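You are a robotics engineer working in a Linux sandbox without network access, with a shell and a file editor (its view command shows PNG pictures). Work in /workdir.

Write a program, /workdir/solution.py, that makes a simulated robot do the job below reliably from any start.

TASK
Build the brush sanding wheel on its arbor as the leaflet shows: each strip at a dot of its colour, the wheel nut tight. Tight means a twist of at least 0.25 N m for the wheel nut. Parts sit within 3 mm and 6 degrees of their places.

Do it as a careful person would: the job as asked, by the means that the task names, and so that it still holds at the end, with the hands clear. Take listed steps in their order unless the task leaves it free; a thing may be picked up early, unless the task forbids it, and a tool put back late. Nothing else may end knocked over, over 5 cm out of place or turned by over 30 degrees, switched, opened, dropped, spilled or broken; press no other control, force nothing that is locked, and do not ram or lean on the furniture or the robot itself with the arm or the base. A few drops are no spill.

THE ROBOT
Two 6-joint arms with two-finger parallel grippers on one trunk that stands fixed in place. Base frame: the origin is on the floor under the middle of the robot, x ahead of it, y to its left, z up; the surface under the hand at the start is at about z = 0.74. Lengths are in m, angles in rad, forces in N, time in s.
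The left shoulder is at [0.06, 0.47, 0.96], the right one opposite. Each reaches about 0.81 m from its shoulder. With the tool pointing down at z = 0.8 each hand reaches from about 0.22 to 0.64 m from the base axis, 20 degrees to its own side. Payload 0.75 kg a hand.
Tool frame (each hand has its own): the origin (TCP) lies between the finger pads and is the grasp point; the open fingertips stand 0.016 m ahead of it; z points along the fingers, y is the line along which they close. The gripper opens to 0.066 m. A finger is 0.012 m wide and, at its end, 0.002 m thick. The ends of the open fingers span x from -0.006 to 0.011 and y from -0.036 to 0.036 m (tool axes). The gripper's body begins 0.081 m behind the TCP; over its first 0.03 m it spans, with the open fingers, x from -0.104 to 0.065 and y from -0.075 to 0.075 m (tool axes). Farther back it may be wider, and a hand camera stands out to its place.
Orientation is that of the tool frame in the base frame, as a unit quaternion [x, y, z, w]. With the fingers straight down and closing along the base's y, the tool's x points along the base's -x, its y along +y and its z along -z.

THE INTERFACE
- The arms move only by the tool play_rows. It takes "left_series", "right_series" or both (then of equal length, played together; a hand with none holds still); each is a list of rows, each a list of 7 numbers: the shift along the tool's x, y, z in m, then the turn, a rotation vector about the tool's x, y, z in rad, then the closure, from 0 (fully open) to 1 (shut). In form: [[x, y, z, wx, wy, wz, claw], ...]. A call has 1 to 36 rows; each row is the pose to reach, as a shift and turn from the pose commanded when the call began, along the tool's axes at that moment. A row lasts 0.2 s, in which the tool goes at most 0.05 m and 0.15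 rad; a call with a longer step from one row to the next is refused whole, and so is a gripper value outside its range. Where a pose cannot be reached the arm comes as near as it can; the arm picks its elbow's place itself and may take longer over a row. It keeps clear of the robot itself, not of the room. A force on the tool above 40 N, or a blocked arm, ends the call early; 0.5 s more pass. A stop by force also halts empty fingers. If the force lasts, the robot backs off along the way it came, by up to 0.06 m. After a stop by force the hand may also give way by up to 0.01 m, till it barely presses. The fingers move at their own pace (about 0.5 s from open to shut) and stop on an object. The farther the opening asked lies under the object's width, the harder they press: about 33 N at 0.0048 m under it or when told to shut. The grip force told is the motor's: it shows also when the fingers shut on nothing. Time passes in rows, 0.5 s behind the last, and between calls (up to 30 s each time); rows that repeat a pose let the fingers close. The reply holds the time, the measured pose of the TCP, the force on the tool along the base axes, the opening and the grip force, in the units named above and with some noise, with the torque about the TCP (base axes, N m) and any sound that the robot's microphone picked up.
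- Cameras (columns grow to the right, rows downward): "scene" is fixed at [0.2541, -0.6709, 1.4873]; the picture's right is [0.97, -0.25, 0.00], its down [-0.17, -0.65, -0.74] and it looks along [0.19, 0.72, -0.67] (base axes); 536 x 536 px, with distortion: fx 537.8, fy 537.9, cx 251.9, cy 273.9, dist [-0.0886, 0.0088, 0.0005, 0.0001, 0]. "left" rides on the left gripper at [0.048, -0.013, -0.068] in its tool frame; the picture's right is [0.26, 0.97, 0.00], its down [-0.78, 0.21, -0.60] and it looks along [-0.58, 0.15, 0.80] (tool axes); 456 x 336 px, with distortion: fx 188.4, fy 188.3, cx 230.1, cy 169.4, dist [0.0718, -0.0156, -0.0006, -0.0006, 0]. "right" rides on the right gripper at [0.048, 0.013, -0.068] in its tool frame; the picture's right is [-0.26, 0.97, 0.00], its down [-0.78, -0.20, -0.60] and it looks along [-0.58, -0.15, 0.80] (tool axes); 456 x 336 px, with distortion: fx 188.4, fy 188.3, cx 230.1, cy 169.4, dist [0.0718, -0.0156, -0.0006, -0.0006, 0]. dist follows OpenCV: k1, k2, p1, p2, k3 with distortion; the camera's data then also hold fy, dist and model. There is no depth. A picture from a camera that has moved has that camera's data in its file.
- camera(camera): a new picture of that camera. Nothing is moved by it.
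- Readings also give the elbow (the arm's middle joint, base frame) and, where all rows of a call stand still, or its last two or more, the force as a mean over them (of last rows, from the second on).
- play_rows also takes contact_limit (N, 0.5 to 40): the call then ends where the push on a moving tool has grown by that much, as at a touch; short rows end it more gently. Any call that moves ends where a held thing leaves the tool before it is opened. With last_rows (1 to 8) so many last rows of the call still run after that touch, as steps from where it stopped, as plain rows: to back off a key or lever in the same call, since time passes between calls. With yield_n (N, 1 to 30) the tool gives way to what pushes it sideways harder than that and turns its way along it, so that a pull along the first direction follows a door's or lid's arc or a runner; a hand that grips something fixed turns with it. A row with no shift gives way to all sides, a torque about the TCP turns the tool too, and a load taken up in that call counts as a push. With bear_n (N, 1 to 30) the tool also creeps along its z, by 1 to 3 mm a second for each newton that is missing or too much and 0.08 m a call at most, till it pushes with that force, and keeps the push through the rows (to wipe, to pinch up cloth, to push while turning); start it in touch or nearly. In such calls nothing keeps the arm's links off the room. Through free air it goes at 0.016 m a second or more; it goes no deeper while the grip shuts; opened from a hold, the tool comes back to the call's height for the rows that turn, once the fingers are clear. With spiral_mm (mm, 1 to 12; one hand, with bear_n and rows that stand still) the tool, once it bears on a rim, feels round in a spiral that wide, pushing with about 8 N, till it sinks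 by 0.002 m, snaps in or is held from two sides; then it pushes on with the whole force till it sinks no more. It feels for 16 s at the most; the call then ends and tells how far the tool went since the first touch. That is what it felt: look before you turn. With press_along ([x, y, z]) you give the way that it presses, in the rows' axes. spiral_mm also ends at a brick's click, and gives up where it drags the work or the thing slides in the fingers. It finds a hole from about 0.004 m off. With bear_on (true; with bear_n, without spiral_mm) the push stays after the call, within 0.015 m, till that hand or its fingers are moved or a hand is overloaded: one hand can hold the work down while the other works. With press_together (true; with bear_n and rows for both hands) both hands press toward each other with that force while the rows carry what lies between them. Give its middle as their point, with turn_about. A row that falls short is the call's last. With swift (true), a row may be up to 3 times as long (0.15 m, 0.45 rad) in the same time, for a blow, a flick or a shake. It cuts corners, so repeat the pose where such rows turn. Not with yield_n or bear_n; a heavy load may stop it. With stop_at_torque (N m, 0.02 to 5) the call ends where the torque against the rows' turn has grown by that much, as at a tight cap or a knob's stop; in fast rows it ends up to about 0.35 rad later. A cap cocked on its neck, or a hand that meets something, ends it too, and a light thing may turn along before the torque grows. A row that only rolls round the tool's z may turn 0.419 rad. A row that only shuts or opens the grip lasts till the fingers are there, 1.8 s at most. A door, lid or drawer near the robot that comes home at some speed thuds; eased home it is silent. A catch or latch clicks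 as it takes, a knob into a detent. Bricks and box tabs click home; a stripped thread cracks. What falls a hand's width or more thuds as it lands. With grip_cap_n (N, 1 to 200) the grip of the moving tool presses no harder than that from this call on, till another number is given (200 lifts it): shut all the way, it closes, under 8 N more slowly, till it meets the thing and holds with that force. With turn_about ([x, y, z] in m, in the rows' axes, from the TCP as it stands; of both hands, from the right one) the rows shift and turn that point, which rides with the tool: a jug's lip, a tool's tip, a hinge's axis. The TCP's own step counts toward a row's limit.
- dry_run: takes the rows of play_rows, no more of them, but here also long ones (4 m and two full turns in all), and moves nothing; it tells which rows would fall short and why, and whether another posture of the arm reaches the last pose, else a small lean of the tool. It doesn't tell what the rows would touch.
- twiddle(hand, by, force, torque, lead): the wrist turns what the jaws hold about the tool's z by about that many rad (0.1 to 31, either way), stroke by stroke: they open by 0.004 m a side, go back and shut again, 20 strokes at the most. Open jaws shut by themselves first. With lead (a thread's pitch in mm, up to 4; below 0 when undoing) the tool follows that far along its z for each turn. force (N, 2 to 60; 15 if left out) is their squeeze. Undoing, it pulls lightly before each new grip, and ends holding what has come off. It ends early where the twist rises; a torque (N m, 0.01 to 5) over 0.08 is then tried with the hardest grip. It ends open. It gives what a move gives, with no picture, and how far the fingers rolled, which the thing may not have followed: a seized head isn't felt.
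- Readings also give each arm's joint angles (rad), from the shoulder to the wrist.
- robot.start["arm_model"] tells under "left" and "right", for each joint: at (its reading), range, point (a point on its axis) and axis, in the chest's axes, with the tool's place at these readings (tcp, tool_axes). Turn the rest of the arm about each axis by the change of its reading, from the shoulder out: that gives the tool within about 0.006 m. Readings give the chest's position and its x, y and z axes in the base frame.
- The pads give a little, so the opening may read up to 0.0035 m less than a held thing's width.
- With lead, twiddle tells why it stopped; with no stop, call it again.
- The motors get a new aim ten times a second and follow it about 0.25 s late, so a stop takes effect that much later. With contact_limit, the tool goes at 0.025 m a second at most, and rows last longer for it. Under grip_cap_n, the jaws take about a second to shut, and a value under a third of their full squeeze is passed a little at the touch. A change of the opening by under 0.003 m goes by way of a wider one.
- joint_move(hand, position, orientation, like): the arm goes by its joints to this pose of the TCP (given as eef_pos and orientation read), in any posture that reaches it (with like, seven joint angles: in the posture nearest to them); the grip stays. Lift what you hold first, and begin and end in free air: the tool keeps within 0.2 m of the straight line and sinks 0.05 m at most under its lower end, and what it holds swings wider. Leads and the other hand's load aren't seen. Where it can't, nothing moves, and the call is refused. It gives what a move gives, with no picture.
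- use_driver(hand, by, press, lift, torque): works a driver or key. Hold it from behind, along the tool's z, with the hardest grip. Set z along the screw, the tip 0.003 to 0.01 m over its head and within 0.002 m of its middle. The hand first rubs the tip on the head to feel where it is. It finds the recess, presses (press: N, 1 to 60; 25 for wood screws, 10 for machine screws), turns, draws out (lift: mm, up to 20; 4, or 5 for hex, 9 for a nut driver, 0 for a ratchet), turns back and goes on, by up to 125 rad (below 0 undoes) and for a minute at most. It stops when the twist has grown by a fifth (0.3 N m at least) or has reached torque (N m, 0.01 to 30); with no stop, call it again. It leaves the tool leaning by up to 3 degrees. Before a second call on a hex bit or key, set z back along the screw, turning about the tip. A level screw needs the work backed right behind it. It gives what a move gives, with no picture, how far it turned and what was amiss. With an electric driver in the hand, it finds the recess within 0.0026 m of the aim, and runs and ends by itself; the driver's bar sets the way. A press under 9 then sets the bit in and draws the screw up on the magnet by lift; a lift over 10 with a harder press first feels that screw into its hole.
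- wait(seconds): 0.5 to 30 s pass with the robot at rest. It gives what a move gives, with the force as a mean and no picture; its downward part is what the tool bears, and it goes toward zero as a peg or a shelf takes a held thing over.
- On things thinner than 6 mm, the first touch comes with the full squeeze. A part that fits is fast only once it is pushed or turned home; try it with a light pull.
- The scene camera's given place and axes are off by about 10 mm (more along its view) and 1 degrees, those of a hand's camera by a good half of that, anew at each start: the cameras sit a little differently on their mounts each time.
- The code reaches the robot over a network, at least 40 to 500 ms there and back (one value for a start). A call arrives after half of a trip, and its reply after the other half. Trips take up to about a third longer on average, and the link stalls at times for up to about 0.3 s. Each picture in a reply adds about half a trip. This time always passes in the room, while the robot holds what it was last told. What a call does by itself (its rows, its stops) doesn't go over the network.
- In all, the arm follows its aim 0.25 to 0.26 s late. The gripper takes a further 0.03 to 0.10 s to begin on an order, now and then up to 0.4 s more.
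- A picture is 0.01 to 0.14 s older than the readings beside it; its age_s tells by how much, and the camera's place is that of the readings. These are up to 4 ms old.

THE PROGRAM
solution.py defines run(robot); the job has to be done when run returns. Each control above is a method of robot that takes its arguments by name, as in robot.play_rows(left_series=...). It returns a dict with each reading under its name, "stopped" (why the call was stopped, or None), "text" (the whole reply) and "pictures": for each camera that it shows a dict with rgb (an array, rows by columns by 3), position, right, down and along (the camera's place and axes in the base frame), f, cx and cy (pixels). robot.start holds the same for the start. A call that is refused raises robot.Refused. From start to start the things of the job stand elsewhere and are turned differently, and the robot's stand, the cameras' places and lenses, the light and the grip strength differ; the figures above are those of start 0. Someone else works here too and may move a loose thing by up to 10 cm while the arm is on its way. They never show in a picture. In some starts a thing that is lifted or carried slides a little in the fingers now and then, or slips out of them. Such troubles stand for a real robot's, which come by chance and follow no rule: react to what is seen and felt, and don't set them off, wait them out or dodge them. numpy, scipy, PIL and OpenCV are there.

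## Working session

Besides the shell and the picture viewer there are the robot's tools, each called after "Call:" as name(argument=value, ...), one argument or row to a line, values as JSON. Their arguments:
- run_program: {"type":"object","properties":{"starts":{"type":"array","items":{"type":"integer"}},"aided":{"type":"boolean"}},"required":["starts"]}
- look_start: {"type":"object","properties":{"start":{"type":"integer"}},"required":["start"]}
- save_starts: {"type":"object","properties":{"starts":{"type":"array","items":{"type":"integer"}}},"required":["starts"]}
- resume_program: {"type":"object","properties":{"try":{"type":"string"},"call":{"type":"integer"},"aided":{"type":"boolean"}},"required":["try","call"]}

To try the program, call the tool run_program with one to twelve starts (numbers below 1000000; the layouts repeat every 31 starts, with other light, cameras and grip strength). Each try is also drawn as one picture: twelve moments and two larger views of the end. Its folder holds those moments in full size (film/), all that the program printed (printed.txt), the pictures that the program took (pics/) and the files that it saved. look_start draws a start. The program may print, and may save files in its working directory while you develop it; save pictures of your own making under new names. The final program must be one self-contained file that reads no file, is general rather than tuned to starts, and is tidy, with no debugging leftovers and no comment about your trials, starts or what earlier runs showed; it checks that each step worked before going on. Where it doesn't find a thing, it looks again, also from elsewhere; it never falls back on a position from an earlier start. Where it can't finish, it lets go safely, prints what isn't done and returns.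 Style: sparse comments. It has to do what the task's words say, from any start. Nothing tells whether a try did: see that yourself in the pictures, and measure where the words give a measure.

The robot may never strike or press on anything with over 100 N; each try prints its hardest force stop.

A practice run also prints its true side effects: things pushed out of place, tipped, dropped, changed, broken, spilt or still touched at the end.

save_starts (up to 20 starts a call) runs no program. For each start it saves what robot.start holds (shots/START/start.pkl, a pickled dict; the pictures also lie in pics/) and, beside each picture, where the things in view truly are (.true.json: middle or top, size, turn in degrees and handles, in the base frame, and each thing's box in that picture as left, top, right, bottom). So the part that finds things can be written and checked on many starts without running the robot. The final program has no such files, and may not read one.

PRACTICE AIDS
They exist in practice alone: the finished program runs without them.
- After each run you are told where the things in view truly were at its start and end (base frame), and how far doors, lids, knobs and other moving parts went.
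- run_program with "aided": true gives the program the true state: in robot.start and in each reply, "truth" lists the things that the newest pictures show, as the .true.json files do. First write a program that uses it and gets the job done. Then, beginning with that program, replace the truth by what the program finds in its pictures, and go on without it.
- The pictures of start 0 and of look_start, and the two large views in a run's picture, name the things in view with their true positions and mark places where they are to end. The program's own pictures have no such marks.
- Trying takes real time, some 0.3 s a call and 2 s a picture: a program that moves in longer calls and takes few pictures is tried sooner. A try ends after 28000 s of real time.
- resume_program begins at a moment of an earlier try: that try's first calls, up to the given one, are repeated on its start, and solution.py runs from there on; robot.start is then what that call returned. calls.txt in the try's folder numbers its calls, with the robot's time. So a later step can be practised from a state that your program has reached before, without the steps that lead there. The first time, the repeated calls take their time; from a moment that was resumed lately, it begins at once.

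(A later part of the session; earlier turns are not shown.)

```bash
cd /workdir && ls && wc -l src/*.py exp/*.py && cat src/a_geom.py src/b_edges.py
```

```text
__pycache__
ana.py
build.py
common.py
dev.py
exp
ik_id.py
kin.py
lay.py
meas1.py
meas10.py
meas11.py
meas12.py
meas2.py
meas3.py
meas4.py
meas5.py
meas6.py
meas7.py
meas8.py
meas9.py
mock.py
mock2.py
mot0.py
pics
plot.py
runs
sh.py
sheet.py
shots
show.py
solution.py
src
start0
t.py
v
  111 src/a_geom.py
  226 src/b_edges.py
  204 src/c_models.py
  217 src/d_arm.py
  211 src/e_find.py
  133 src/f_cell.py
  155 src/g_handle.py
   64 src/h_job.py
   53 exp/e1.py
   29 exp/e2.py
   16 exp/e3.py
   23 exp/e4.py
   24 exp/e5.py
   95 exp/rec.py
    5 exp/tail.py
 1566 total
"""Builds the brush sanding wheel: collar, flange, hub, coarse strips, fine strips, flange, nut."""
import itertools

import cv2
import numpy as np
from scipy.optimize import least_squares
from scipy.spatial import ConvexHull
from scipy.spatial.transform import Rotation

MM = 0.001
DEG = np.pi / 180
TABLE = 0.74
UP = np.array([0.0, 0.0, 1.0])
cv2.setNumThreads(1)


class Failed(Exception):
    """A step that cannot be finished."""


class Stopped(Failed):
    """A move that ended early."""


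# ---------------------------------------------------------------- frames

def rot_x(a):
    c, s = np.cos(a), np.sin(a)
    return np.array([[1.0, 0, 0], [0, c, -s], [0, s, c]])


def rot_y(a):
    c, s = np.cos(a), np.sin(a)
    return np.array([[c, 0, s], [0, 1.0, 0], [-s, 0, c]])


def rot_z(a):
    c, s = np.cos(a), np.sin(a)
    return np.array([[c, -s, 0], [s, c, 0], [0, 0, 1.0]])


def pose(R=None, p=(0, 0, 0)):
    T = np.eye(4)
    if R is not None:
        T[:3, :3] = R
    T[:3, 3] = p
    return T


def shift(x=0.0, y=0.0, z=0.0):
    return pose(None, (x, y, z))


def turn(a):
    return pose(rot_z(a))


def inv(T):
    return pose(T[:3, :3].T, -T[:3, :3].T @ T[:3, 3])


def apply(T, P):
    return np.asarray(P) @ T[:3, :3].T + T[:3, 3]


def to_pose(v):
    return pose(cv2.Rodrigues(np.array(v[3:6], float))[0], v[:3])


def to_vec(T):
    return np.r_[T[:3, 3], Rotation.from_matrix(T[:3, :3]).as_rotvec()]


def gap(A, B):
    v = to_vec(inv(A) @ B)
    return np.linalg.norm(v[:3]), np.linalg.norm(v[3:])


def blend(A, B, t):
    return A @ to_pose(to_vec(inv(A) @ B) * t)


def wrap(a, period=2 * np.pi):
    return (a + period / 2) % period - period / 2


def unit(v):
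    return v / np.maximum(np.linalg.norm(v, axis=-1, keepdims=True), 1e-12)


def heading(a):
    return np.array([np.cos(a), np.sin(a), 0.0])


def yaw_of(T):
    return np.arctan2(T[1, 0] - T[0, 1], T[0, 0] + T[1, 1])


def tilt_of(T):
    return np.arccos(np.clip(T[2, 2], -1, 1))


def leaning(toward, lean, roll=0.0):
    """Tool axes with the wrist leaning to the given bearing; at roll 0 the camera is on the low side."""
    return rot_z(toward + np.pi) @ rot_y(np.pi - lean) @ rot_z(roll)




def upright(T):
    return shift(*T[:3, 3]) @ turn(yaw_of(T))
# ---------------------------------------------------------------- pictures and edge fitting

class View:
    """An undistorted picture with its gradients."""

    def __init__(self, picture):
        self.f = np.array([picture["f"], picture.get("fy", picture["f"])], float)
        self.c = np.array([picture["cx"], picture["cy"]], float)
        K = np.array([[self.f[0], 0, self.c[0]], [0, self.f[1], self.c[1]], [0, 0, 1]])
        raw = np.asarray(picture["rgb"], np.float32)
        h, w = raw.shape[:2]
        dist = np.array(picture.get("dist", np.zeros(5)), float)
        mx, my = cv2.initUndistortRectifyMap(K, dist, None, K, (w, h), cv2.CV_32FC1)
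        rgb = cv2.remap(raw, mx, my, cv2.INTER_CUBIC, borderMode=cv2.BORDER_REPLICATE).clip(0, 255)
        self.valid = ((mx > 2) & (mx < w - 3) & (my > 2) & (my < h - 3)).astype(np.float32)
        self.soft = cv2.GaussianBlur(rgb, (0, 0), 0.6)
        self.gx = cv2.Scharr(self.soft, -1, 1, 0, scale=1 / 32)
        self.gy = cv2.Scharr(self.soft, -1, 0, 1, scale=1 / 32)
        few = self.soft[::4, ::4].reshape(-1, 3)
        self.white = few[np.argsort(few.sum(1))[len(few) * 6 // 10:len(few) * 9 // 10]].mean(0) + 1
        axes = np.array([picture["right"], picture["down"], picture["along"]], float).T
        self.given = pose(Rotation.from_matrix(axes).as_matrix(), picture["position"])
        self.T = self.given
        self.blockers = []

    def project(self, P):
        return P[..., :2] / np.maximum(P[..., 2:], 1e-3) * self.f + self.c

    def pixel(self, P):
        return self.project(apply(inv(self.T), P))

    def on_plane(self, uv, z):
        n = (np.asarray(uv, float) - self.c) / self.f
        d = np.concatenate([n, np.ones_like(n[..., :1])], -1) @ self.T[:3, :3].T
        return self.T[:3, 3] + d * ((z - self.T[2, 3]) / np.minimum(d[..., 2:], -1e-6))

    @staticmethod
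    def sample(image, uv):
        uv = np.asarray(uv, np.float32)
        if uv.size == 0:
            return np.zeros(uv.shape[:-1] + image.shape[2:], np.float32)
        grid = uv if uv.ndim == 3 else uv[None]
        out = cv2.remap(image, grid[..., 0], grid[..., 1], cv2.INTER_LINEAR)
        return out if uv.ndim == 3 else out[0]

    def sees(self, P):
        """Which points (camera frame) lie in the picture and behind no blocker."""
        ok = (P[:, 2] > 0.012) & (self.sample(self.valid, self.project(P)) > 0.99)
        for T, solids in self.blockers:
            ok &= ~hidden(apply(inv(T), P), inv(T)[:3, 3], solids, 1.0 * MM)
        return ok

    def free(self):
        """Mask of the pixels that no blocker covers."""
        h, w = self.valid.shape
        v, u = np.mgrid[1:h:3, 1:w:3]
        rays = np.c_[(np.c_[u.ravel(), v.ravel()] - self.c) / self.f, np.ones(u.size)]
        mask = cv2.erode(self.sees(rays * 0.3).reshape(u.shape).astype(np.float32), np.ones((3, 3)))
        return cv2.resize(mask, (w, h), interpolation=cv2.INTER_NEAREST)


def hull(points):
    return np.unique(ConvexHull(points).equations.round(7), axis=0)


def hidden(P, eye, solids, margin=-0.25 * MM):
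    out = np.zeros(len(P), bool)
    for planes in solids:
        at_point = P @ planes[:, :3].T + planes[:, 3] - margin
        slope = planes[:, :3] @ eye + planes[:, 3] - margin - at_point
        t = -at_point / np.where(np.abs(slope) < 1e-12, 1e-12, slope)
        enter = np.where(slope < 0, t, 0).max(1).clip(0, None)
        leave = np.where(slope >= 0, t, 1).min(1).clip(None, 1)
        out |= enter < leave
    return out


def circle(r, n=48, start=0.0):
    a = start + np.arange(n) * 2 * np.pi / n
    return r * np.c_[np.cos(a), np.sin(a)]


def rectangle(x0, x1, y0, y1):
    return np.array([[x0, y0], [x1, y0], [x1, y1], [x0, y1]], float)


class Shape:
    """Points along a thing's edges, and convex solids that hide them. Built in mm, kept in m."""

    def __init__(self, spacing):
        self.spacing = spacing
        self.rows = np.zeros((0, 15))
        self.solids = []

    def edge(self, a, b, n1, n2, smooth=False, dark=0, weight=1.0):
        """dark: 1 where the thing is darker than what lies behind its outline."""
        a, b = np.array(a, float), np.array(b, float)
        length = np.linalg.norm(b - a)
        n = max(1, int(round(length / self.spacing - 0.01)))
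        P = a + (b - a) * ((np.arange(n) + 0.5) / n)[:, None]
        rest = np.r_[(b - a) / length, n1, n2, smooth, dark, weight]
        self.rows = np.r_[self.rows, np.c_[P * MM, np.tile(rest, (n, 1))]]

    def solid(self, outline, z0, z1):
        self.solids.append(hull(np.r_[np.c_[outline, np.full(len(outline), z0)],
                                      np.c_[outline, np.full(len(outline), z1)]] * MM))

    def prism(self, outline, z0, z1, parts="tbs", solid=True, **style):
        """Edges of an upright prism: t(op), b(ottom), s(ides). A clockwise outline is a hole."""
        ahead = np.roll(outline, -1, 0)
        side = unit(np.c_[(ahead - outline)[:, ::-1] * [1, -1], np.zeros(len(outline))])
        for i, (a, b) in enumerate(zip(outline, ahead)):
            if "t" in parts:
                self.edge([*a, z1], [*b, z1], side[i], UP, **style)
            if "b" in parts:
                self.edge([*a, z0], [*b, z0], side[i], -UP, **style)
            if "s" in parts:
                self.edge([*a, z0], [*a, z1], side[i - 1], side[i], smooth=side[i - 1] @ side[i] > 0.85, **style)
        if solid:
            self.solid(outline, z0, z1)
        return self

    def join(self, other, T=None):
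        T = np.eye(4) if T is None else T
        rows = other.rows.copy()
        rows[:, :3] = apply(T, rows[:, :3])
        for k in (3, 6, 9):
            rows[:, k:k + 3] = rows[:, k:k + 3] @ T[:3, :3].T
        self.rows = np.r_[self.rows, rows]
        self.solids = self.solids + [planes @ inv(T) for planes in other.solids]
        return self

    def visible(self, view, T):
        """Index, pixel, outward normal and darkness of the edge points seen with the thing at T (camera frame)."""
        eye = inv(T)[:3, 3]
        r = self.rows
        to_eye = eye - r[:, :3]
        a, b = (to_eye * r[:, 6:9]).sum(1) > 0, (to_eye * r[:, 9:12]).sum(1) > 0
        k = np.flatnonzero(np.where(r[:, 12] > 0, a ^ b, a | b))
        k = k[view.sees(apply(T, r[k, :3]))]
        k = k[~hidden(r[k, :3], eye, self.solids)]
        uv = view.project(apply(T, r[k, :3]))
        along = unit(view.project(apply(T, r[k, :3] + 1e-4 * r[k, 3:6])) - uv)
        normal = along[:, ::-1] * [1, -1]
        out = view.project(apply(T, r[k, :3] + 1e-4 * (r[k, 6:9] + r[k, 9:12]))) - uv
        normal *= np.where((out * normal).sum(1) < 0, -1, 1)[:, None]
        return k, uv, normal, r[k, 13] * (a ^ b)[k]


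def contrast(view, uv, normal, dark):
    """Edge strength across the normals at pixels uv (points by places by 2): raw, and relative to the brightness."""
    gx, gy = view.sample(view.gx, uv), view.sample(view.gy, uv)
    nx, ny = normal[:, 0, None, None].astype(np.float32), normal[:, 1, None, None].astype(np.float32)
    across, along = gx * nx + gy * ny, gy * nx - gx * ny
    raw = np.sqrt((across ** 2).sum(2))
    clean = np.maximum(raw - np.sqrt((along ** 2).sum(2)), 0) * (across.sum(2) * dark[:, None] >= 0)
    return raw, clean / (view.sample(view.soft, uv).sum(2) / 3 + 40) * view.sample(view.valid, uv)


def match_edges(view, uv, normal, dark, reach):
    """Offset along each normal to the nearest clear edge, and how clear it is (0 to 1)."""
    s = np.arange(-reach - 0.5, reach + 0.51, 0.5)
    raw, clear = contrast(view, uv[:, None] + s[:, None] * normal[:, None], normal, dark)
    peak = (raw[:, 1:-1] >= raw[:, :-2]) & (raw[:, 1:-1] > raw[:, 2:])
    clear = np.clip((clear[:, 1:-1] - 0.012) / 0.1, 0, None) * peak
    j = (np.sqrt(np.minimum(clear, 2)) * np.exp(-(s[1:-1] / reach) ** 2)).argmax(1)
    i = np.arange(len(uv))
    a, b, c = raw[i, j], raw[i, j + 1], raw[i, j + 2]
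    fine = np.clip(0.5 * (a - c) / np.minimum(a - 2 * b + c, -1e-6), -0.5, 0.5)
    return s[j + 1] + 0.5 * fine, np.minimum(clear[i, j], 1)


def pixel_jacobian(view, T, P, normal):
    C = apply(T, P)
    nf = normal * view.f / C[:, 2:]
    a = np.c_[nf, -(nf * C[:, :2]).sum(1) / C[:, 2]] @ T[:3, :3]
    return np.c_[a, np.cross(P, a)]


class Fit:
    """A thing's pose in the camera frame, with its information matrix and the share of its edges found."""

    def __init__(self, T, info=None, score=0.0, count=0):
        self.T, self.info, self.score, self.count = T, info, score, count


def fit_edges(view, shape, T, prior, sigma, reaches):
    """Refines T. prior and sigma (6 numbers, thing's axes, or an information matrix) hold it."""
    sigma = np.asarray(sigma, float)
    held = sigma if sigma.ndim == 2 else np.diag(sigma ** -2)
    result = Fit(T, np.zeros((6, 6)))
    for reach in reaches:
        k, uv, normal, dark = shape.visible(view, T)
        if len(k) < 6:
            return result
        offset, clear = match_edges(view, uv, normal, dark, reach)
        P, goal = shape.rows[k, :3], (uv * normal).sum(1) + offset
        weight = clear * shape.rows[k, 14] / max(0.8, 0.4 * reach) ** 2
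        limit = max(1.1, 1.1 * reach - 0.6)
        for _ in range(3):
            error = goal - (view.project(apply(T, P)) * normal).sum(1)
            w = weight * np.clip(1 - (error / limit) ** 2, 0, None) ** 2
            J = pixel_jacobian(view, T, P, normal)
            info = (J.T * w) @ J
            T = T @ to_pose(np.linalg.solve(info + held, J.T @ (w * error) + held @ to_vec(inv(T) @ prior)))
        good = (np.abs(error) < 0.9) * np.minimum(3 * clear, 1)
        result = Fit(T, info, np.average(good, weights=shape.rows[k, 14]), len(k))
    return result


def slide(view, shape, T, radius, step=1.5, most=120):
    """The best shift of the thing across the line of sight within radius pixels: its score and pose."""
    k, uv, normal, dark = shape.visible(view, T)
    if len(k) < 10:
        return 0.0, T
    pick = np.linspace(0, len(k) - 1, min(most, len(k))).astype(int)
    s = np.arange(-int(radius / step), int(radius / step) + 1) * step
    moves = np.array([(a, b) for a in s for b in s if np.hypot(a, b) <= radius + 1e-6])
    clear = contrast(view, uv[pick, None] + moves, normal[pick], dark[pick])[1]
    score = np.average(np.minimum(clear / 0.1, 1), axis=0, weights=shape.rows[k[pick], 14])
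    score = score * (1 - 0.15 * (moves ** 2).sum(1) / max(radius, 1) ** 2)
    j = score.argmax()
    depth = apply(T, shape.rows[k, :3])[:, 2].mean()
    return score[j], shift(*(moves[j] / view.f * depth)) @ T
```

```bash
cd /workdir && cat src/c_models.py
```

```text
# ---------------------------------------------------------------- shapes

def finger_shape(opening):
    """Outline of both fingers as the hand camera sees them; the frame is centred on the fingertips' width."""
    s = Shape(1.5)
    facing = np.array([50.0, 0, -50])
    for side in (-1, 1):
        m, o = np.array([1, side, 1]), np.array([0, side * opening / MM / 2, 0])
        for a, b, out, weight in (([4.1, -0.07, 16], [-4.1, -0.07, 16], [0, 0, 1], 3),
                                  ([-5.5, 0, 14], [-23.7, 5.1, -35], [-1, -1, 0], 1),
                                  ([5.2, 2.96, 14], [11.2, 15.78, -16], [1, 1, 0], 1)):
            s.edge(a * m + o, b * m + o, out * m + facing, out * m - facing, dark=1, weight=weight)
        blade = [[4.8, 0, 16], [-4.8, 0, 16], [4.8, 2.1, 16], [-4.8, 2.1, 16],
                 [-27.5, 6.1, -45], [24, 6.1, -45], [17, 28.2, -45], [-17, 28.2, -45]]
        root = [[x, y, z] for x in (-28, 27) for y, z in ((5, -30), (45, -30), (8, -70), (50, -70))]
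        s.solids += [hull((np.array(part) * m + o) * MM) for part in (blade, root)]
    return s


def rounded_square(half, radius, n=5):
    return np.concatenate([circle(radius, 4 * n, k * np.pi / 2)[:n + 1] + circle((half - radius) * 2 ** 0.5, 4, np.pi / 4)[k]
                           for k in range(4)])


def ring_shape(radius, bore, low, high, dark=0):
    s = Shape(4).prism(circle(radius, 40), low, high, dark=dark)
    return s.prism(circle(bore, 20)[::-1], low, high, "t", solid=False)


PLATE_TOP, HEX_TOP, STUD_TOP = 12.4 * MM, 104.2 * MM, 124.2 * MM
SLOT_RADIUS, DOT_RADIUS, STRIP_HEIGHT = 22.1 * MM, 15.5 * MM, 60 * MM
STAR = circle(1, 40) * (21.1 + 2.7 * np.cos(np.arange(40) * np.pi / 4))[:, None]


def plate_shape():
    s = Shape(4).prism(rounded_square(60, 12.5), 0, PLATE_TOP / MM)
    s.prism(circle(17 / 3 ** 0.5, 6), PLATE_TOP / MM, HEX_TOP / MM, "ts")
    return s.prism(circle(5, 16), HEX_TOP / MM, STUD_TOP / MM, "ts")


def hub_shape():
    """The x axis points to a corner of the bore, where a blue dot lies."""
    s = Shape(3)
    slot = np.array([[28.95, -1.72], [24.7, -1.72], [24.7, -3.3], [19.5, -3.3], [19.5, 3.3], [24.7, 3.3], [24.7, 1.72],
                     [28.95, 1.72], [28.47, 5.53], [27.42, 9.44]])
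    turns = [rot_z(k * np.pi / 6)[:2, :2].T for k in range(12)]
    for R in turns:
        s.prism((circle(2.57, 8) + [DOT_RADIUS / MM, 0]) @ R, 0, 60, "t", solid=False)
    s.prism(np.concatenate([slot @ R for R in turns]), 0, 60, "t", solid=False)
    s.prism(circle(11.3, 6)[::-1], 0, 60, "t", solid=False)
    s.spacing = 5
    return s.prism(circle(28.9, 36), 0, 60, "bs", weight=0.5)


def nut_shape():
    s = Shape(4).prism(STAR, 11.1, 23, solid=False, dark=1).prism(circle(12.7, 20), 0, 11.1, "bs", dark=1)
    s.solid(circle(19, 10), 11.1, 23)
    return s.prism(circle(7.9, 16), 23, 23.8, "t", solid=False)


def strip_shape():
    """Origin under the bead, x toward the brush; the cloth faces -y."""
    bead, neck, holder = rectangle(-2.2, 2.2, -2.85, 2.85), rectangle(2.2, 7.7, -1.4, 1.4), rectangle(7.7, 17, -3.55, 3.55)
    profile = np.array([bead[0], bead[1], neck[0], neck[1], *holder, neck[2], neck[3], bead[2], bead[3]])
    s = Shape(2).prism(profile, 3, 60, "ts", solid=False).prism(holder, 0, 60, "b")
    s.prism(rectangle(-1.3, 1.3, -1.95, 1.95), 0, 3, "b")
    s.solid(bead, 3, 60)
    s.solid(neck, 0, 60)
    s.spacing = 3
    return s.prism(np.array([[17, -3.15], [52.8, -3.15], [50.8, 2.85], [17, 2.85]]), 0.5, 59, weight=0.6)


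def leaflet_shape():
    s, corners = Shape(10), np.array([[0, -220, 1], [0, 220, 1], [139, 220, 246], [139, -220, 246]], float)
    face = unit(np.cross(corners[3] - corners[0], corners[1] - corners[0]))
    for a, b in zip(corners, np.roll(corners, -1, 0)):
        s.edge(a, b, face, unit(np.cross(face, b - a)))
    return s


PLATE, LEAFLET = plate_shape(), leaflet_shape()


# ---------------------------------------------------------------- kinds of parts

def is_red(c):
    return c[..., 0] > 1.45 * np.maximum(c[..., 1], c[..., 2]) + 0.02


def is_blue(c):
    return (c[..., 2] > 1.3 * c[..., 0] + 0.02) & (c[..., 2] > 1.1 * c[..., 1])


def is_wood(c):
    return (c[..., 0] > 1.3 * c[..., 2] + 0.02) & (c[..., 1] > 1.12 * c[..., 2]) & (c[..., 0] < 1.6 * c[..., 1])


def is_dark(c):
    return c.max(-1) < 0.5


def is_grey(c):
    return (c.min(-1) > 0.3) & (c.max(-1) < 1.25 * c.min(-1))


class Block:
    """An obstacle: a rounded rectangle in its frame's xy plane, filled between two heights."""

    def __init__(self, T, top, radius=0.0, half=(0.0, 0.0), bottom=0.0):
        self.T, self.top, self.radius, self.half, self.bottom = T, top, radius, np.array(half), bottom

    def at(self, T):
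        return Block(T @ self.T, self.top, self.radius, self.half, self.bottom)

    def distance(self, P):
        L = apply(inv(self.T), P)
        beside = np.abs(L[..., :2]) - self.half
        side = np.linalg.norm(np.maximum(beside, 0), axis=-1) + np.minimum(beside.max(-1), 0) - self.radius
        over = np.maximum(L[..., 2] - self.top, self.bottom - L[..., 2])
        return np.where((side > 0) & (over > 0), np.hypot(side, over), np.maximum(side, over))

    def surface(self):
        around = circle(1, 12, np.pi / 12)
        outline = np.r_[self.radius * around + np.sign(around) * self.half, [(0, 0)]]
        return apply(self.T, [(x, y, z) for x, y in outline for z in np.linspace(self.bottom, self.top, 3)])


class Grasp:
    """The tool's pose in a part's frame, the width that is pinched, and how little this hold is liked."""

    def __init__(self, tip, toward, lean, width, cost=0.0):
        self.T = pose(leaning(toward, lean), tip) @ shift(z=-TIP)
        self.width, self.opening, self.cost = width, min(width + 0.022, OPEN), cost


class Kind:
    """A sort of part: edges, bulk, symmetry, coloured spots (points in mm, normal, test), top outline and grasps."""

    def __init__(self, name, shape, block, folds, spots, outline=None, grasps=()):
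        self.name, self.shape, self.block, self.spots, self.outline, self.grasps = name, shape, block, spots, outline, grasps
        self.round = folds > 12
        self.turns = np.array([turn(2 * np.pi * k / folds) for k in range(folds)])
        self.points = block.surface()
        self.middle = apply(block.T, [0, 0, block.top / 2])


def round_grasps(width, floor, beyond, liked, bearings=(0.0,)):
    """Pinches across the axis: the fingertips' lowest corner is at the floor's height, and so far beyond the axis."""
    return [Grasp(-beyond * heading(toward) + (floor + 4.8 * MM * np.sin(lean)) * UP, toward, lean, width, abs(lean - liked))
            for toward in bearings for lean in np.arange(10, 56, 5) * DEG]


def strip_grasps():
    """From end to end with the hand beside the strip, or across the holder with the hand over the bead or the brush."""
    def grasp(x, toward, lean, width, cost):
        return Grasp(np.array([x, 0, 0.051]) + 0.009 * leaning(toward, lean)[:, 2], toward, lean, width, cost)

    leans = np.arange(10, 56, 5) * DEG
    return ([grasp(0.0252, side * np.pi / 2, lean, 0.0535, abs(lean - 0.5) + 6 * max(lean - 0.75, 0))
             for side in (-1, 1) for lean in leans] +
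            [grasp(0.012, toward, lean, 0.0063, cost + abs(lean - 0.5) + 4 * max(lean - 0.75, 0))
             for toward, cost in ((np.pi, 1.2), (0, 2.5)) for lean in leans])


def level(points, z):
    return np.c_[points, np.full(len(points), z)]


def strip_kind(name, colour):
    faces = [(np.array([(x, y, z) for x in xs for z in range(8, 60, 11)], float), np.sign(y) * np.array([0, 1, 0]), test)
             for xs, y, test in (((12, 25, 42), -3.6, colour), ((12,), 3.6, colour), ((28, 42), 3, is_wood))]
    top = level([(0, 0), (10, 0), (12, 0), (14, 0)], 60), UP, colour
    back = np.array([(-2.2, 0, z) for z in range(8, 60, 11)]), np.array([-1, 0, 0]), colour
    return Kind(name, strip_shape(), Block(shift(0.0252), STRIP_HEIGHT, half=(0.0274, 0.0036)), 1, faces + [top, back],
                grasps=strip_grasps())


OPEN, TIP = 0.066, 16 * MM
COLLAR = Kind("spacer collar", ring_shape(17.8, 10.5, 0.5, 15.5), Block(shift(), 0.016, 0.018), 36,
              [(level(circle(14.2, 12), 16), UP, is_grey)], [circle(17.8), circle(10.5)],
              round_grasps(0.036, 2.5 * MM, 7 * MM, 0.7))
FLANGE = Kind("flange", ring_shape(28.7, 10.5, 0.7, 9.3, 1), Block(shift(), 0.010, 0.029), 36,
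              [(level(circle(r, 12), 10), UP, is_dark) for r in (16, 25)], [circle(28.7), circle(10.5)],
              round_grasps(0.058, 1.5 * MM, 6 * MM, 0.6))
HUB = Kind("hub", hub_shape(), Block(shift(), 0.060, 0.029), 6,
           [(level(circle(15.5, 6, start), 60), UP, test) for start, test in ((0, is_blue), (np.pi / 6, is_red))], None,
           round_grasps(0.058, 32 * MM, 8 * MM, 0.5, np.arange(4) * 15 * DEG))
NUT = Kind("wheel nut", nut_shape(), Block(shift(), 0.024, 0.024), 5,
           [(level(circle(14, 10), 23.5), UP, is_dark)], [STAR],
           round_grasps(0.043, 8 * MM, 6 * MM, 0.6, np.array([18, 54]) * DEG))
COARSE, FINE = strip_kind("coarse strip", is_red), strip_kind("fine strip", is_blue)
RACK = Kind("rack", Shape(6).prism(rectangle(-127, 127, -40, 40), 0, 22.6), Block(shift(), 0.024, half=(0.13, 0.04)), 2,
            [(level([(x, y) for x in range(-120, 121, 20) for y in (-35, 35)], 23), UP, is_wood)])
POCKETS = [shift(0.04 * k - 0.101, 0.025, 0.008) @ turn(-np.pi / 2) for k in range(6)]


class Thing:
    """A part at pose T (None while unknown or in a hand); held is its pose in the tool's frame."""

    def __init__(self, kind, T=None):
        self.kind, self.T, self.held, self.rack, self.fitted = kind, T, None, None, False

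    def block(self):
        return self.kind.block.at(self.T)
```

```bash
cd /workdir && cat src/d_arm.py
```

```text
# ---------------------------------------------------------------- arms

UPPER_ARM, FOREARM, HAND, ELBOW_BEND = 0.30585, 0.3, 0.1997, 0.1963
JOINT_LOW = np.array([-2.95, -1.7, ELBOW_BEND + 0.3, -2.6, 0.25, -2.95])
JOINT_HIGH = np.array([2.95, 1.15, 2.9, 2.6, 2.1, 2.95])
PADS = shift(0.0045, 0, 0.001)
BACK_OFF = np.array([8, 12, 12, 14, 14, 14]) * 1e-3


def hand_points(opening):
    """Points on the fingers and the gripper's body, and the room that each needs."""
    back = np.array([0, 6, 12, 19, 27, 36, 46, 58, 70, 84.0])
    faces = ((0.1 * back, np.minimum(4.8 + 0.37 * back, 28)),
             (np.minimum(2.1 + 0.43 * back, 42), np.minimum(4.8 + 0.2 * back, 28)))
    fingers = np.concatenate([np.c_[a * half, side * (opening / MM / 2 + y), 16 - back]
                              for y, half in faces for a in (-1, 0, 1) for side in (-1, 1)])
    body = np.array([(x, y, z) for x in (-108, -85, -65, -45, -22, 0, 22, 42, 61) for y in np.linspace(-75, 75, 9)
                     for z in (-81, -125) if abs(y) < 40 or -70 < x < 50], float)
    return np.r_[fingers, body] * MM, np.r_[0.02 * (16 - fingers[:, 2]), np.full(len(body), 5.0)] * MM


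class Arm:
    """One arm, steered in true tool poses: joint offsets and the camera's mount are measured, friction is fed forward."""

    def __init__(self, robot, side):
        self.robot, self.side = robot, side
        self.sign = -1 if side == "left" else 1
        self.shoulder = np.array([0.06, -0.47 * self.sign, 0.96])
        self.offsets = np.zeros(6)
        self.trim = np.zeros((3, 6))
        self.take(robot.start)
        self.command, self.closure, self.way = None, 0.0, np.zeros(6)
        self.given_mount = inv(View(robot.start["pictures"][side]).given) @ self.read
        self.mount = self.given_mount @ PADS
        self.load = None

    def take(self, reply):
        side = self.side
        self.read = pose(Rotation.from_quat(reply[side + "_orientation"]).as_matrix(), reply[side + "_eef_pos"])
        self.angles = np.delete(np.array(reply[side + "_joint angles"], float), 2)
        self.width = reply[side + "_gripper_width"]
        self.reply = reply

    def forward(self, q):
        a, b = q[1] + ELBOW_BEND, q[1] + q[2]
        base = rot_z(self.sign * q[0])
        wrist = self.shoulder + base @ [UPPER_ARM * np.sin(a) + FOREARM * np.sin(b), 0,
                                        UPPER_ARM * np.cos(a) + FOREARM * np.cos(b)]
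        R = base @ rot_y(b) @ rot_z(self.sign * q[3]) @ rot_y(q[4]) @ rot_z(self.sign * q[5])
        return pose(R, wrist + HAND * R[:, 2]) @ PADS

    def inverse(self, T):
        """Joint angles for one pose or a stack of them; beyond reach the elbow comes out straight."""
        T = T @ inv(PADS)
        w = T[..., :3, 3] - HAND * T[..., :3, 2] - self.shoulder
        bend = np.arccos(np.clip(((w ** 2).sum(-1) - UPPER_ARM ** 2 - FOREARM ** 2) / (2 * UPPER_ARM * FOREARM), -1, 1))
        bearing = np.arctan2(w[..., 1], w[..., 0])
        a = np.arctan2(np.hypot(w[..., 0], w[..., 1]), w[..., 2]) - np.arctan2(FOREARM * np.sin(bend),
                                                                              UPPER_ARM + FOREARM * np.cos(bend))
        base = Rotation.from_euler("ZY", np.stack([bearing, a + bend], -1).reshape(-1, 2)).as_matrix()
        M = base.reshape(T.shape[:-2] + (3, 3)).swapaxes(-1, -2) @ T[..., :3, :3]
        return np.stack([self.sign * bearing, a - ELBOW_BEND, bend + ELBOW_BEND,
                         self.sign * np.arctan2(M[..., 1, 2], M[..., 0, 2]), np.arccos(np.clip(M[..., 2, 2], -1, 1)),
                         self.sign * np.arctan2(M[..., 2, 1], -M[..., 2, 0])], -1)

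    def slack(self, T):
        """How far the joints stay from their limits at these poses (rad)."""
        q = self.inverse(T)
        return np.minimum(q - JOINT_LOW, JOINT_HIGH - q).min(-1)

    @property
    def q(self):
        return self.inverse(self.read @ PADS) + self.offsets

    @property
    def T(self):
        return self.forward(self.q)

    def lag(self, q, way):
        """Where the joints come to rest beside their command after moving each way (-1, 0, 1)."""
        lever = np.linalg.norm((self.forward(q)[:3, 3] - self.shoulder)[:2]) / 0.57
        sag = np.array([0, 0.0195 * lever, 0.007, 0, 0.003, 0])
        friction = np.array([0.002, 0.0135 * lever, 0.007, 0.003, 0.003, 0.002])
        trim = np.where(way == 0, (self.trim[1] + self.trim[2]) / 2, self.trim[way.astype(int), np.arange(6)])
        return sag - friction * way + trim

    def order(self, q, way):
        return self.forward(q - self.offsets - self.lag(q, way)) @ inv(PADS)

    def jump(self, q):
        """A joint move; afterwards the commanded pose is known again."""
        C = self.order(q, np.sign(q - self.q) * (np.abs(q - self.q) > 0.002))
        self.take(self.robot.joint_move(hand=self.side, position=C[:3, 3].tolist(),
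                                        orientation=Rotation.from_matrix(C[:3, :3]).as_quat().tolist(),
                                        like=np.insert(q - self.offsets, 2, 0).tolist()))
        self.command = C

    def regain(self):
        """After a call that ended early, commands the pose at which the arm stands."""
        try:
            self.jump(self.q)
        except self.robot.Refused:
            self.command = self.read

    def play(self, orders, openings=None, **options):
        rows, last = [], self.command
        for C, closure in zip(orders, [1 - o / OPEN for o in openings] if openings else [self.closure] * len(orders)):
            far, angle = gap(last, C)
            n = int(max(far / 0.048, angle / 0.145)) + 1
            rows += [(blend(last, C, k / n), closure) for k in range(1, n + 1)]
            last = C
        for i in range(0, len(rows), 36):
            series = [[*to_vec(inv(self.command) @ C).tolist(), float(c)] for C, c in rows[i:i + 36]]
            self.take(self.robot.play_rows(**{self.side + "_series": series}, **options))
            self.command, self.closure = rows[i:i + 36][-1]
            why = self.reply["stopped"] or next((v for k, v in self.reply.items() if "out of reach" in k), None)
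            if why:
                self.regain()
                raise Stopped(f"the {self.side} arm stopped: {why}")

    def orders(self, path):
        out, last, way = [], self.q, np.zeros(6)
        for q in path:
            moved = np.abs(q - last) > 0.0012
            way, last = np.where(moved, np.sign(q - last), way), np.where(moved, q, last)
            out.append(self.order(q, way))
        return out

    def follow(self, path, opening=None):
        self.play(self.orders(path), None if opening is None else [opening] * len(path))

    def straight(self, A, B, step):
        far, angle = gap(A, B)
        n = int(max(far / step, angle / 0.11)) + 1
        return list(self.inverse(np.array([blend(A, B, k / n) for k in range(1, n + 1)])))

    def line(self, T, step=0.015):
        self.follow(self.straight(self.T, T, step))

    def run_in(self, T, start):
        """Goes to T by way of start with every joint first backed off, so that friction holds each by a like amount."""
        goal, first = self.inverse(T), self.inverse(start)
        self.way = way = np.where(goal < first, -1.0, 1.0)
        step = max(2.1 * MM, gap(T, start)[0] / 7)
        self.play([self.order(first - way * BACK_OFF, -way)] * 2 +
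                  [self.order(q, way) for q in [first - 0.4 * way * BACK_OFF] + self.straight(start, T, step)])

    def learn(self, T):
        """Takes the miss of a run into T as a correction for the next runs."""
        where = self.way.astype(int), np.arange(6)
        self.trim[where] = np.clip(self.trim[where] + 0.65 * np.clip(self.q - self.inverse(T), -0.012, 0.012), -0.025, 0.025)

    def reach(self, T, start, tolerance, tries, point=(0, 0, 0)):
        """Runs in until the point (tool frame) is where it lies at pose T; returns the miss."""
        for _ in range(tries):
            self.run_in(T, start)
            miss = np.linalg.norm(apply(self.T, point) - apply(T, point))
            self.learn(T)
            if miss < tolerance:
                break
        return miss

    def press_on(self, poses):
        """Carries the last run on through these poses."""
        self.play([self.order(q, self.way) for q in self.inverse(np.array(poses))])

    def grip(self, *openings):
        self.play([self.command] * len(openings), [min(opening, OPEN) for opening in openings])
        return self.width

    def look(self):
        view = View(self.robot.camera(camera=self.side)["pictures"][self.side])
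        view.arm, view.width = self, self.width
        view.q = self.inverse(view.given @ self.given_mount @ PADS)
        self.place(view)
        return view

    def place(self, view):
        view.tool = self.forward(view.q + self.offsets)
        view.T = view.tool @ inv(self.mount)
        view.blockers = [(self.mount, finger_shape(view.width).solids)]

    def aim(self, target, toward, lean, distance, above=0.35):
        """The tool pose that shows the target at this distance, so far above the picture's middle (rad)."""
        camera = inv(self.mount)
        ray = unit(rot_y(above) @ (camera[:3, 2] * [1, 0.6, 1]))
        R = leaning(toward, lean)
        return pose(R, np.asarray(target) - R @ (camera[:3, 3] + ray * distance))

    def fit_mount(self, views):
        prior, held = self.given_mount @ PADS, np.diag(np.array([0.006] * 3 + [0.008] * 3) ** -2)
        best = Fit(prior)
        for view in views:
            view.blockers, shape = [], finger_shape(view.width)
            shape.solids = []
            if best.score > 0.9:
                continue

            def nearness(T):
                offset, clear = match_edges(view, *shape.visible(view, T)[1:], 8)
                return -(clear * np.exp(-(offset / 5) ** 2)).mean()

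            starts = sorted((prior @ shift(*d) for d in itertools.product(np.arange(-15, 16, 5) * MM, repeat=3)), key=nearness)
            best = max([best] + [fit_edges(view, shape, T, prior, held, (12, 9, 6, 4, 3, 2, 1.5)) for T in starts[:6]],
                       key=lambda fit: fit.score)
        if best.score < 0.6:
            raise Failed(f"the {self.side} camera does not show its fingers")
        T = best.T
        for view in views:
            shape = finger_shape(view.width)
            shape.solids = []
            fit = fit_edges(view, shape, T, prior, held, (3, 2, 1.5, 1.5))
            if fit.score > 0.8:
                T, prior, held = fit.T, fit.T, held + fit.info / len(views)
        self.mount = T
        for view in views:
            self.place(view)
```

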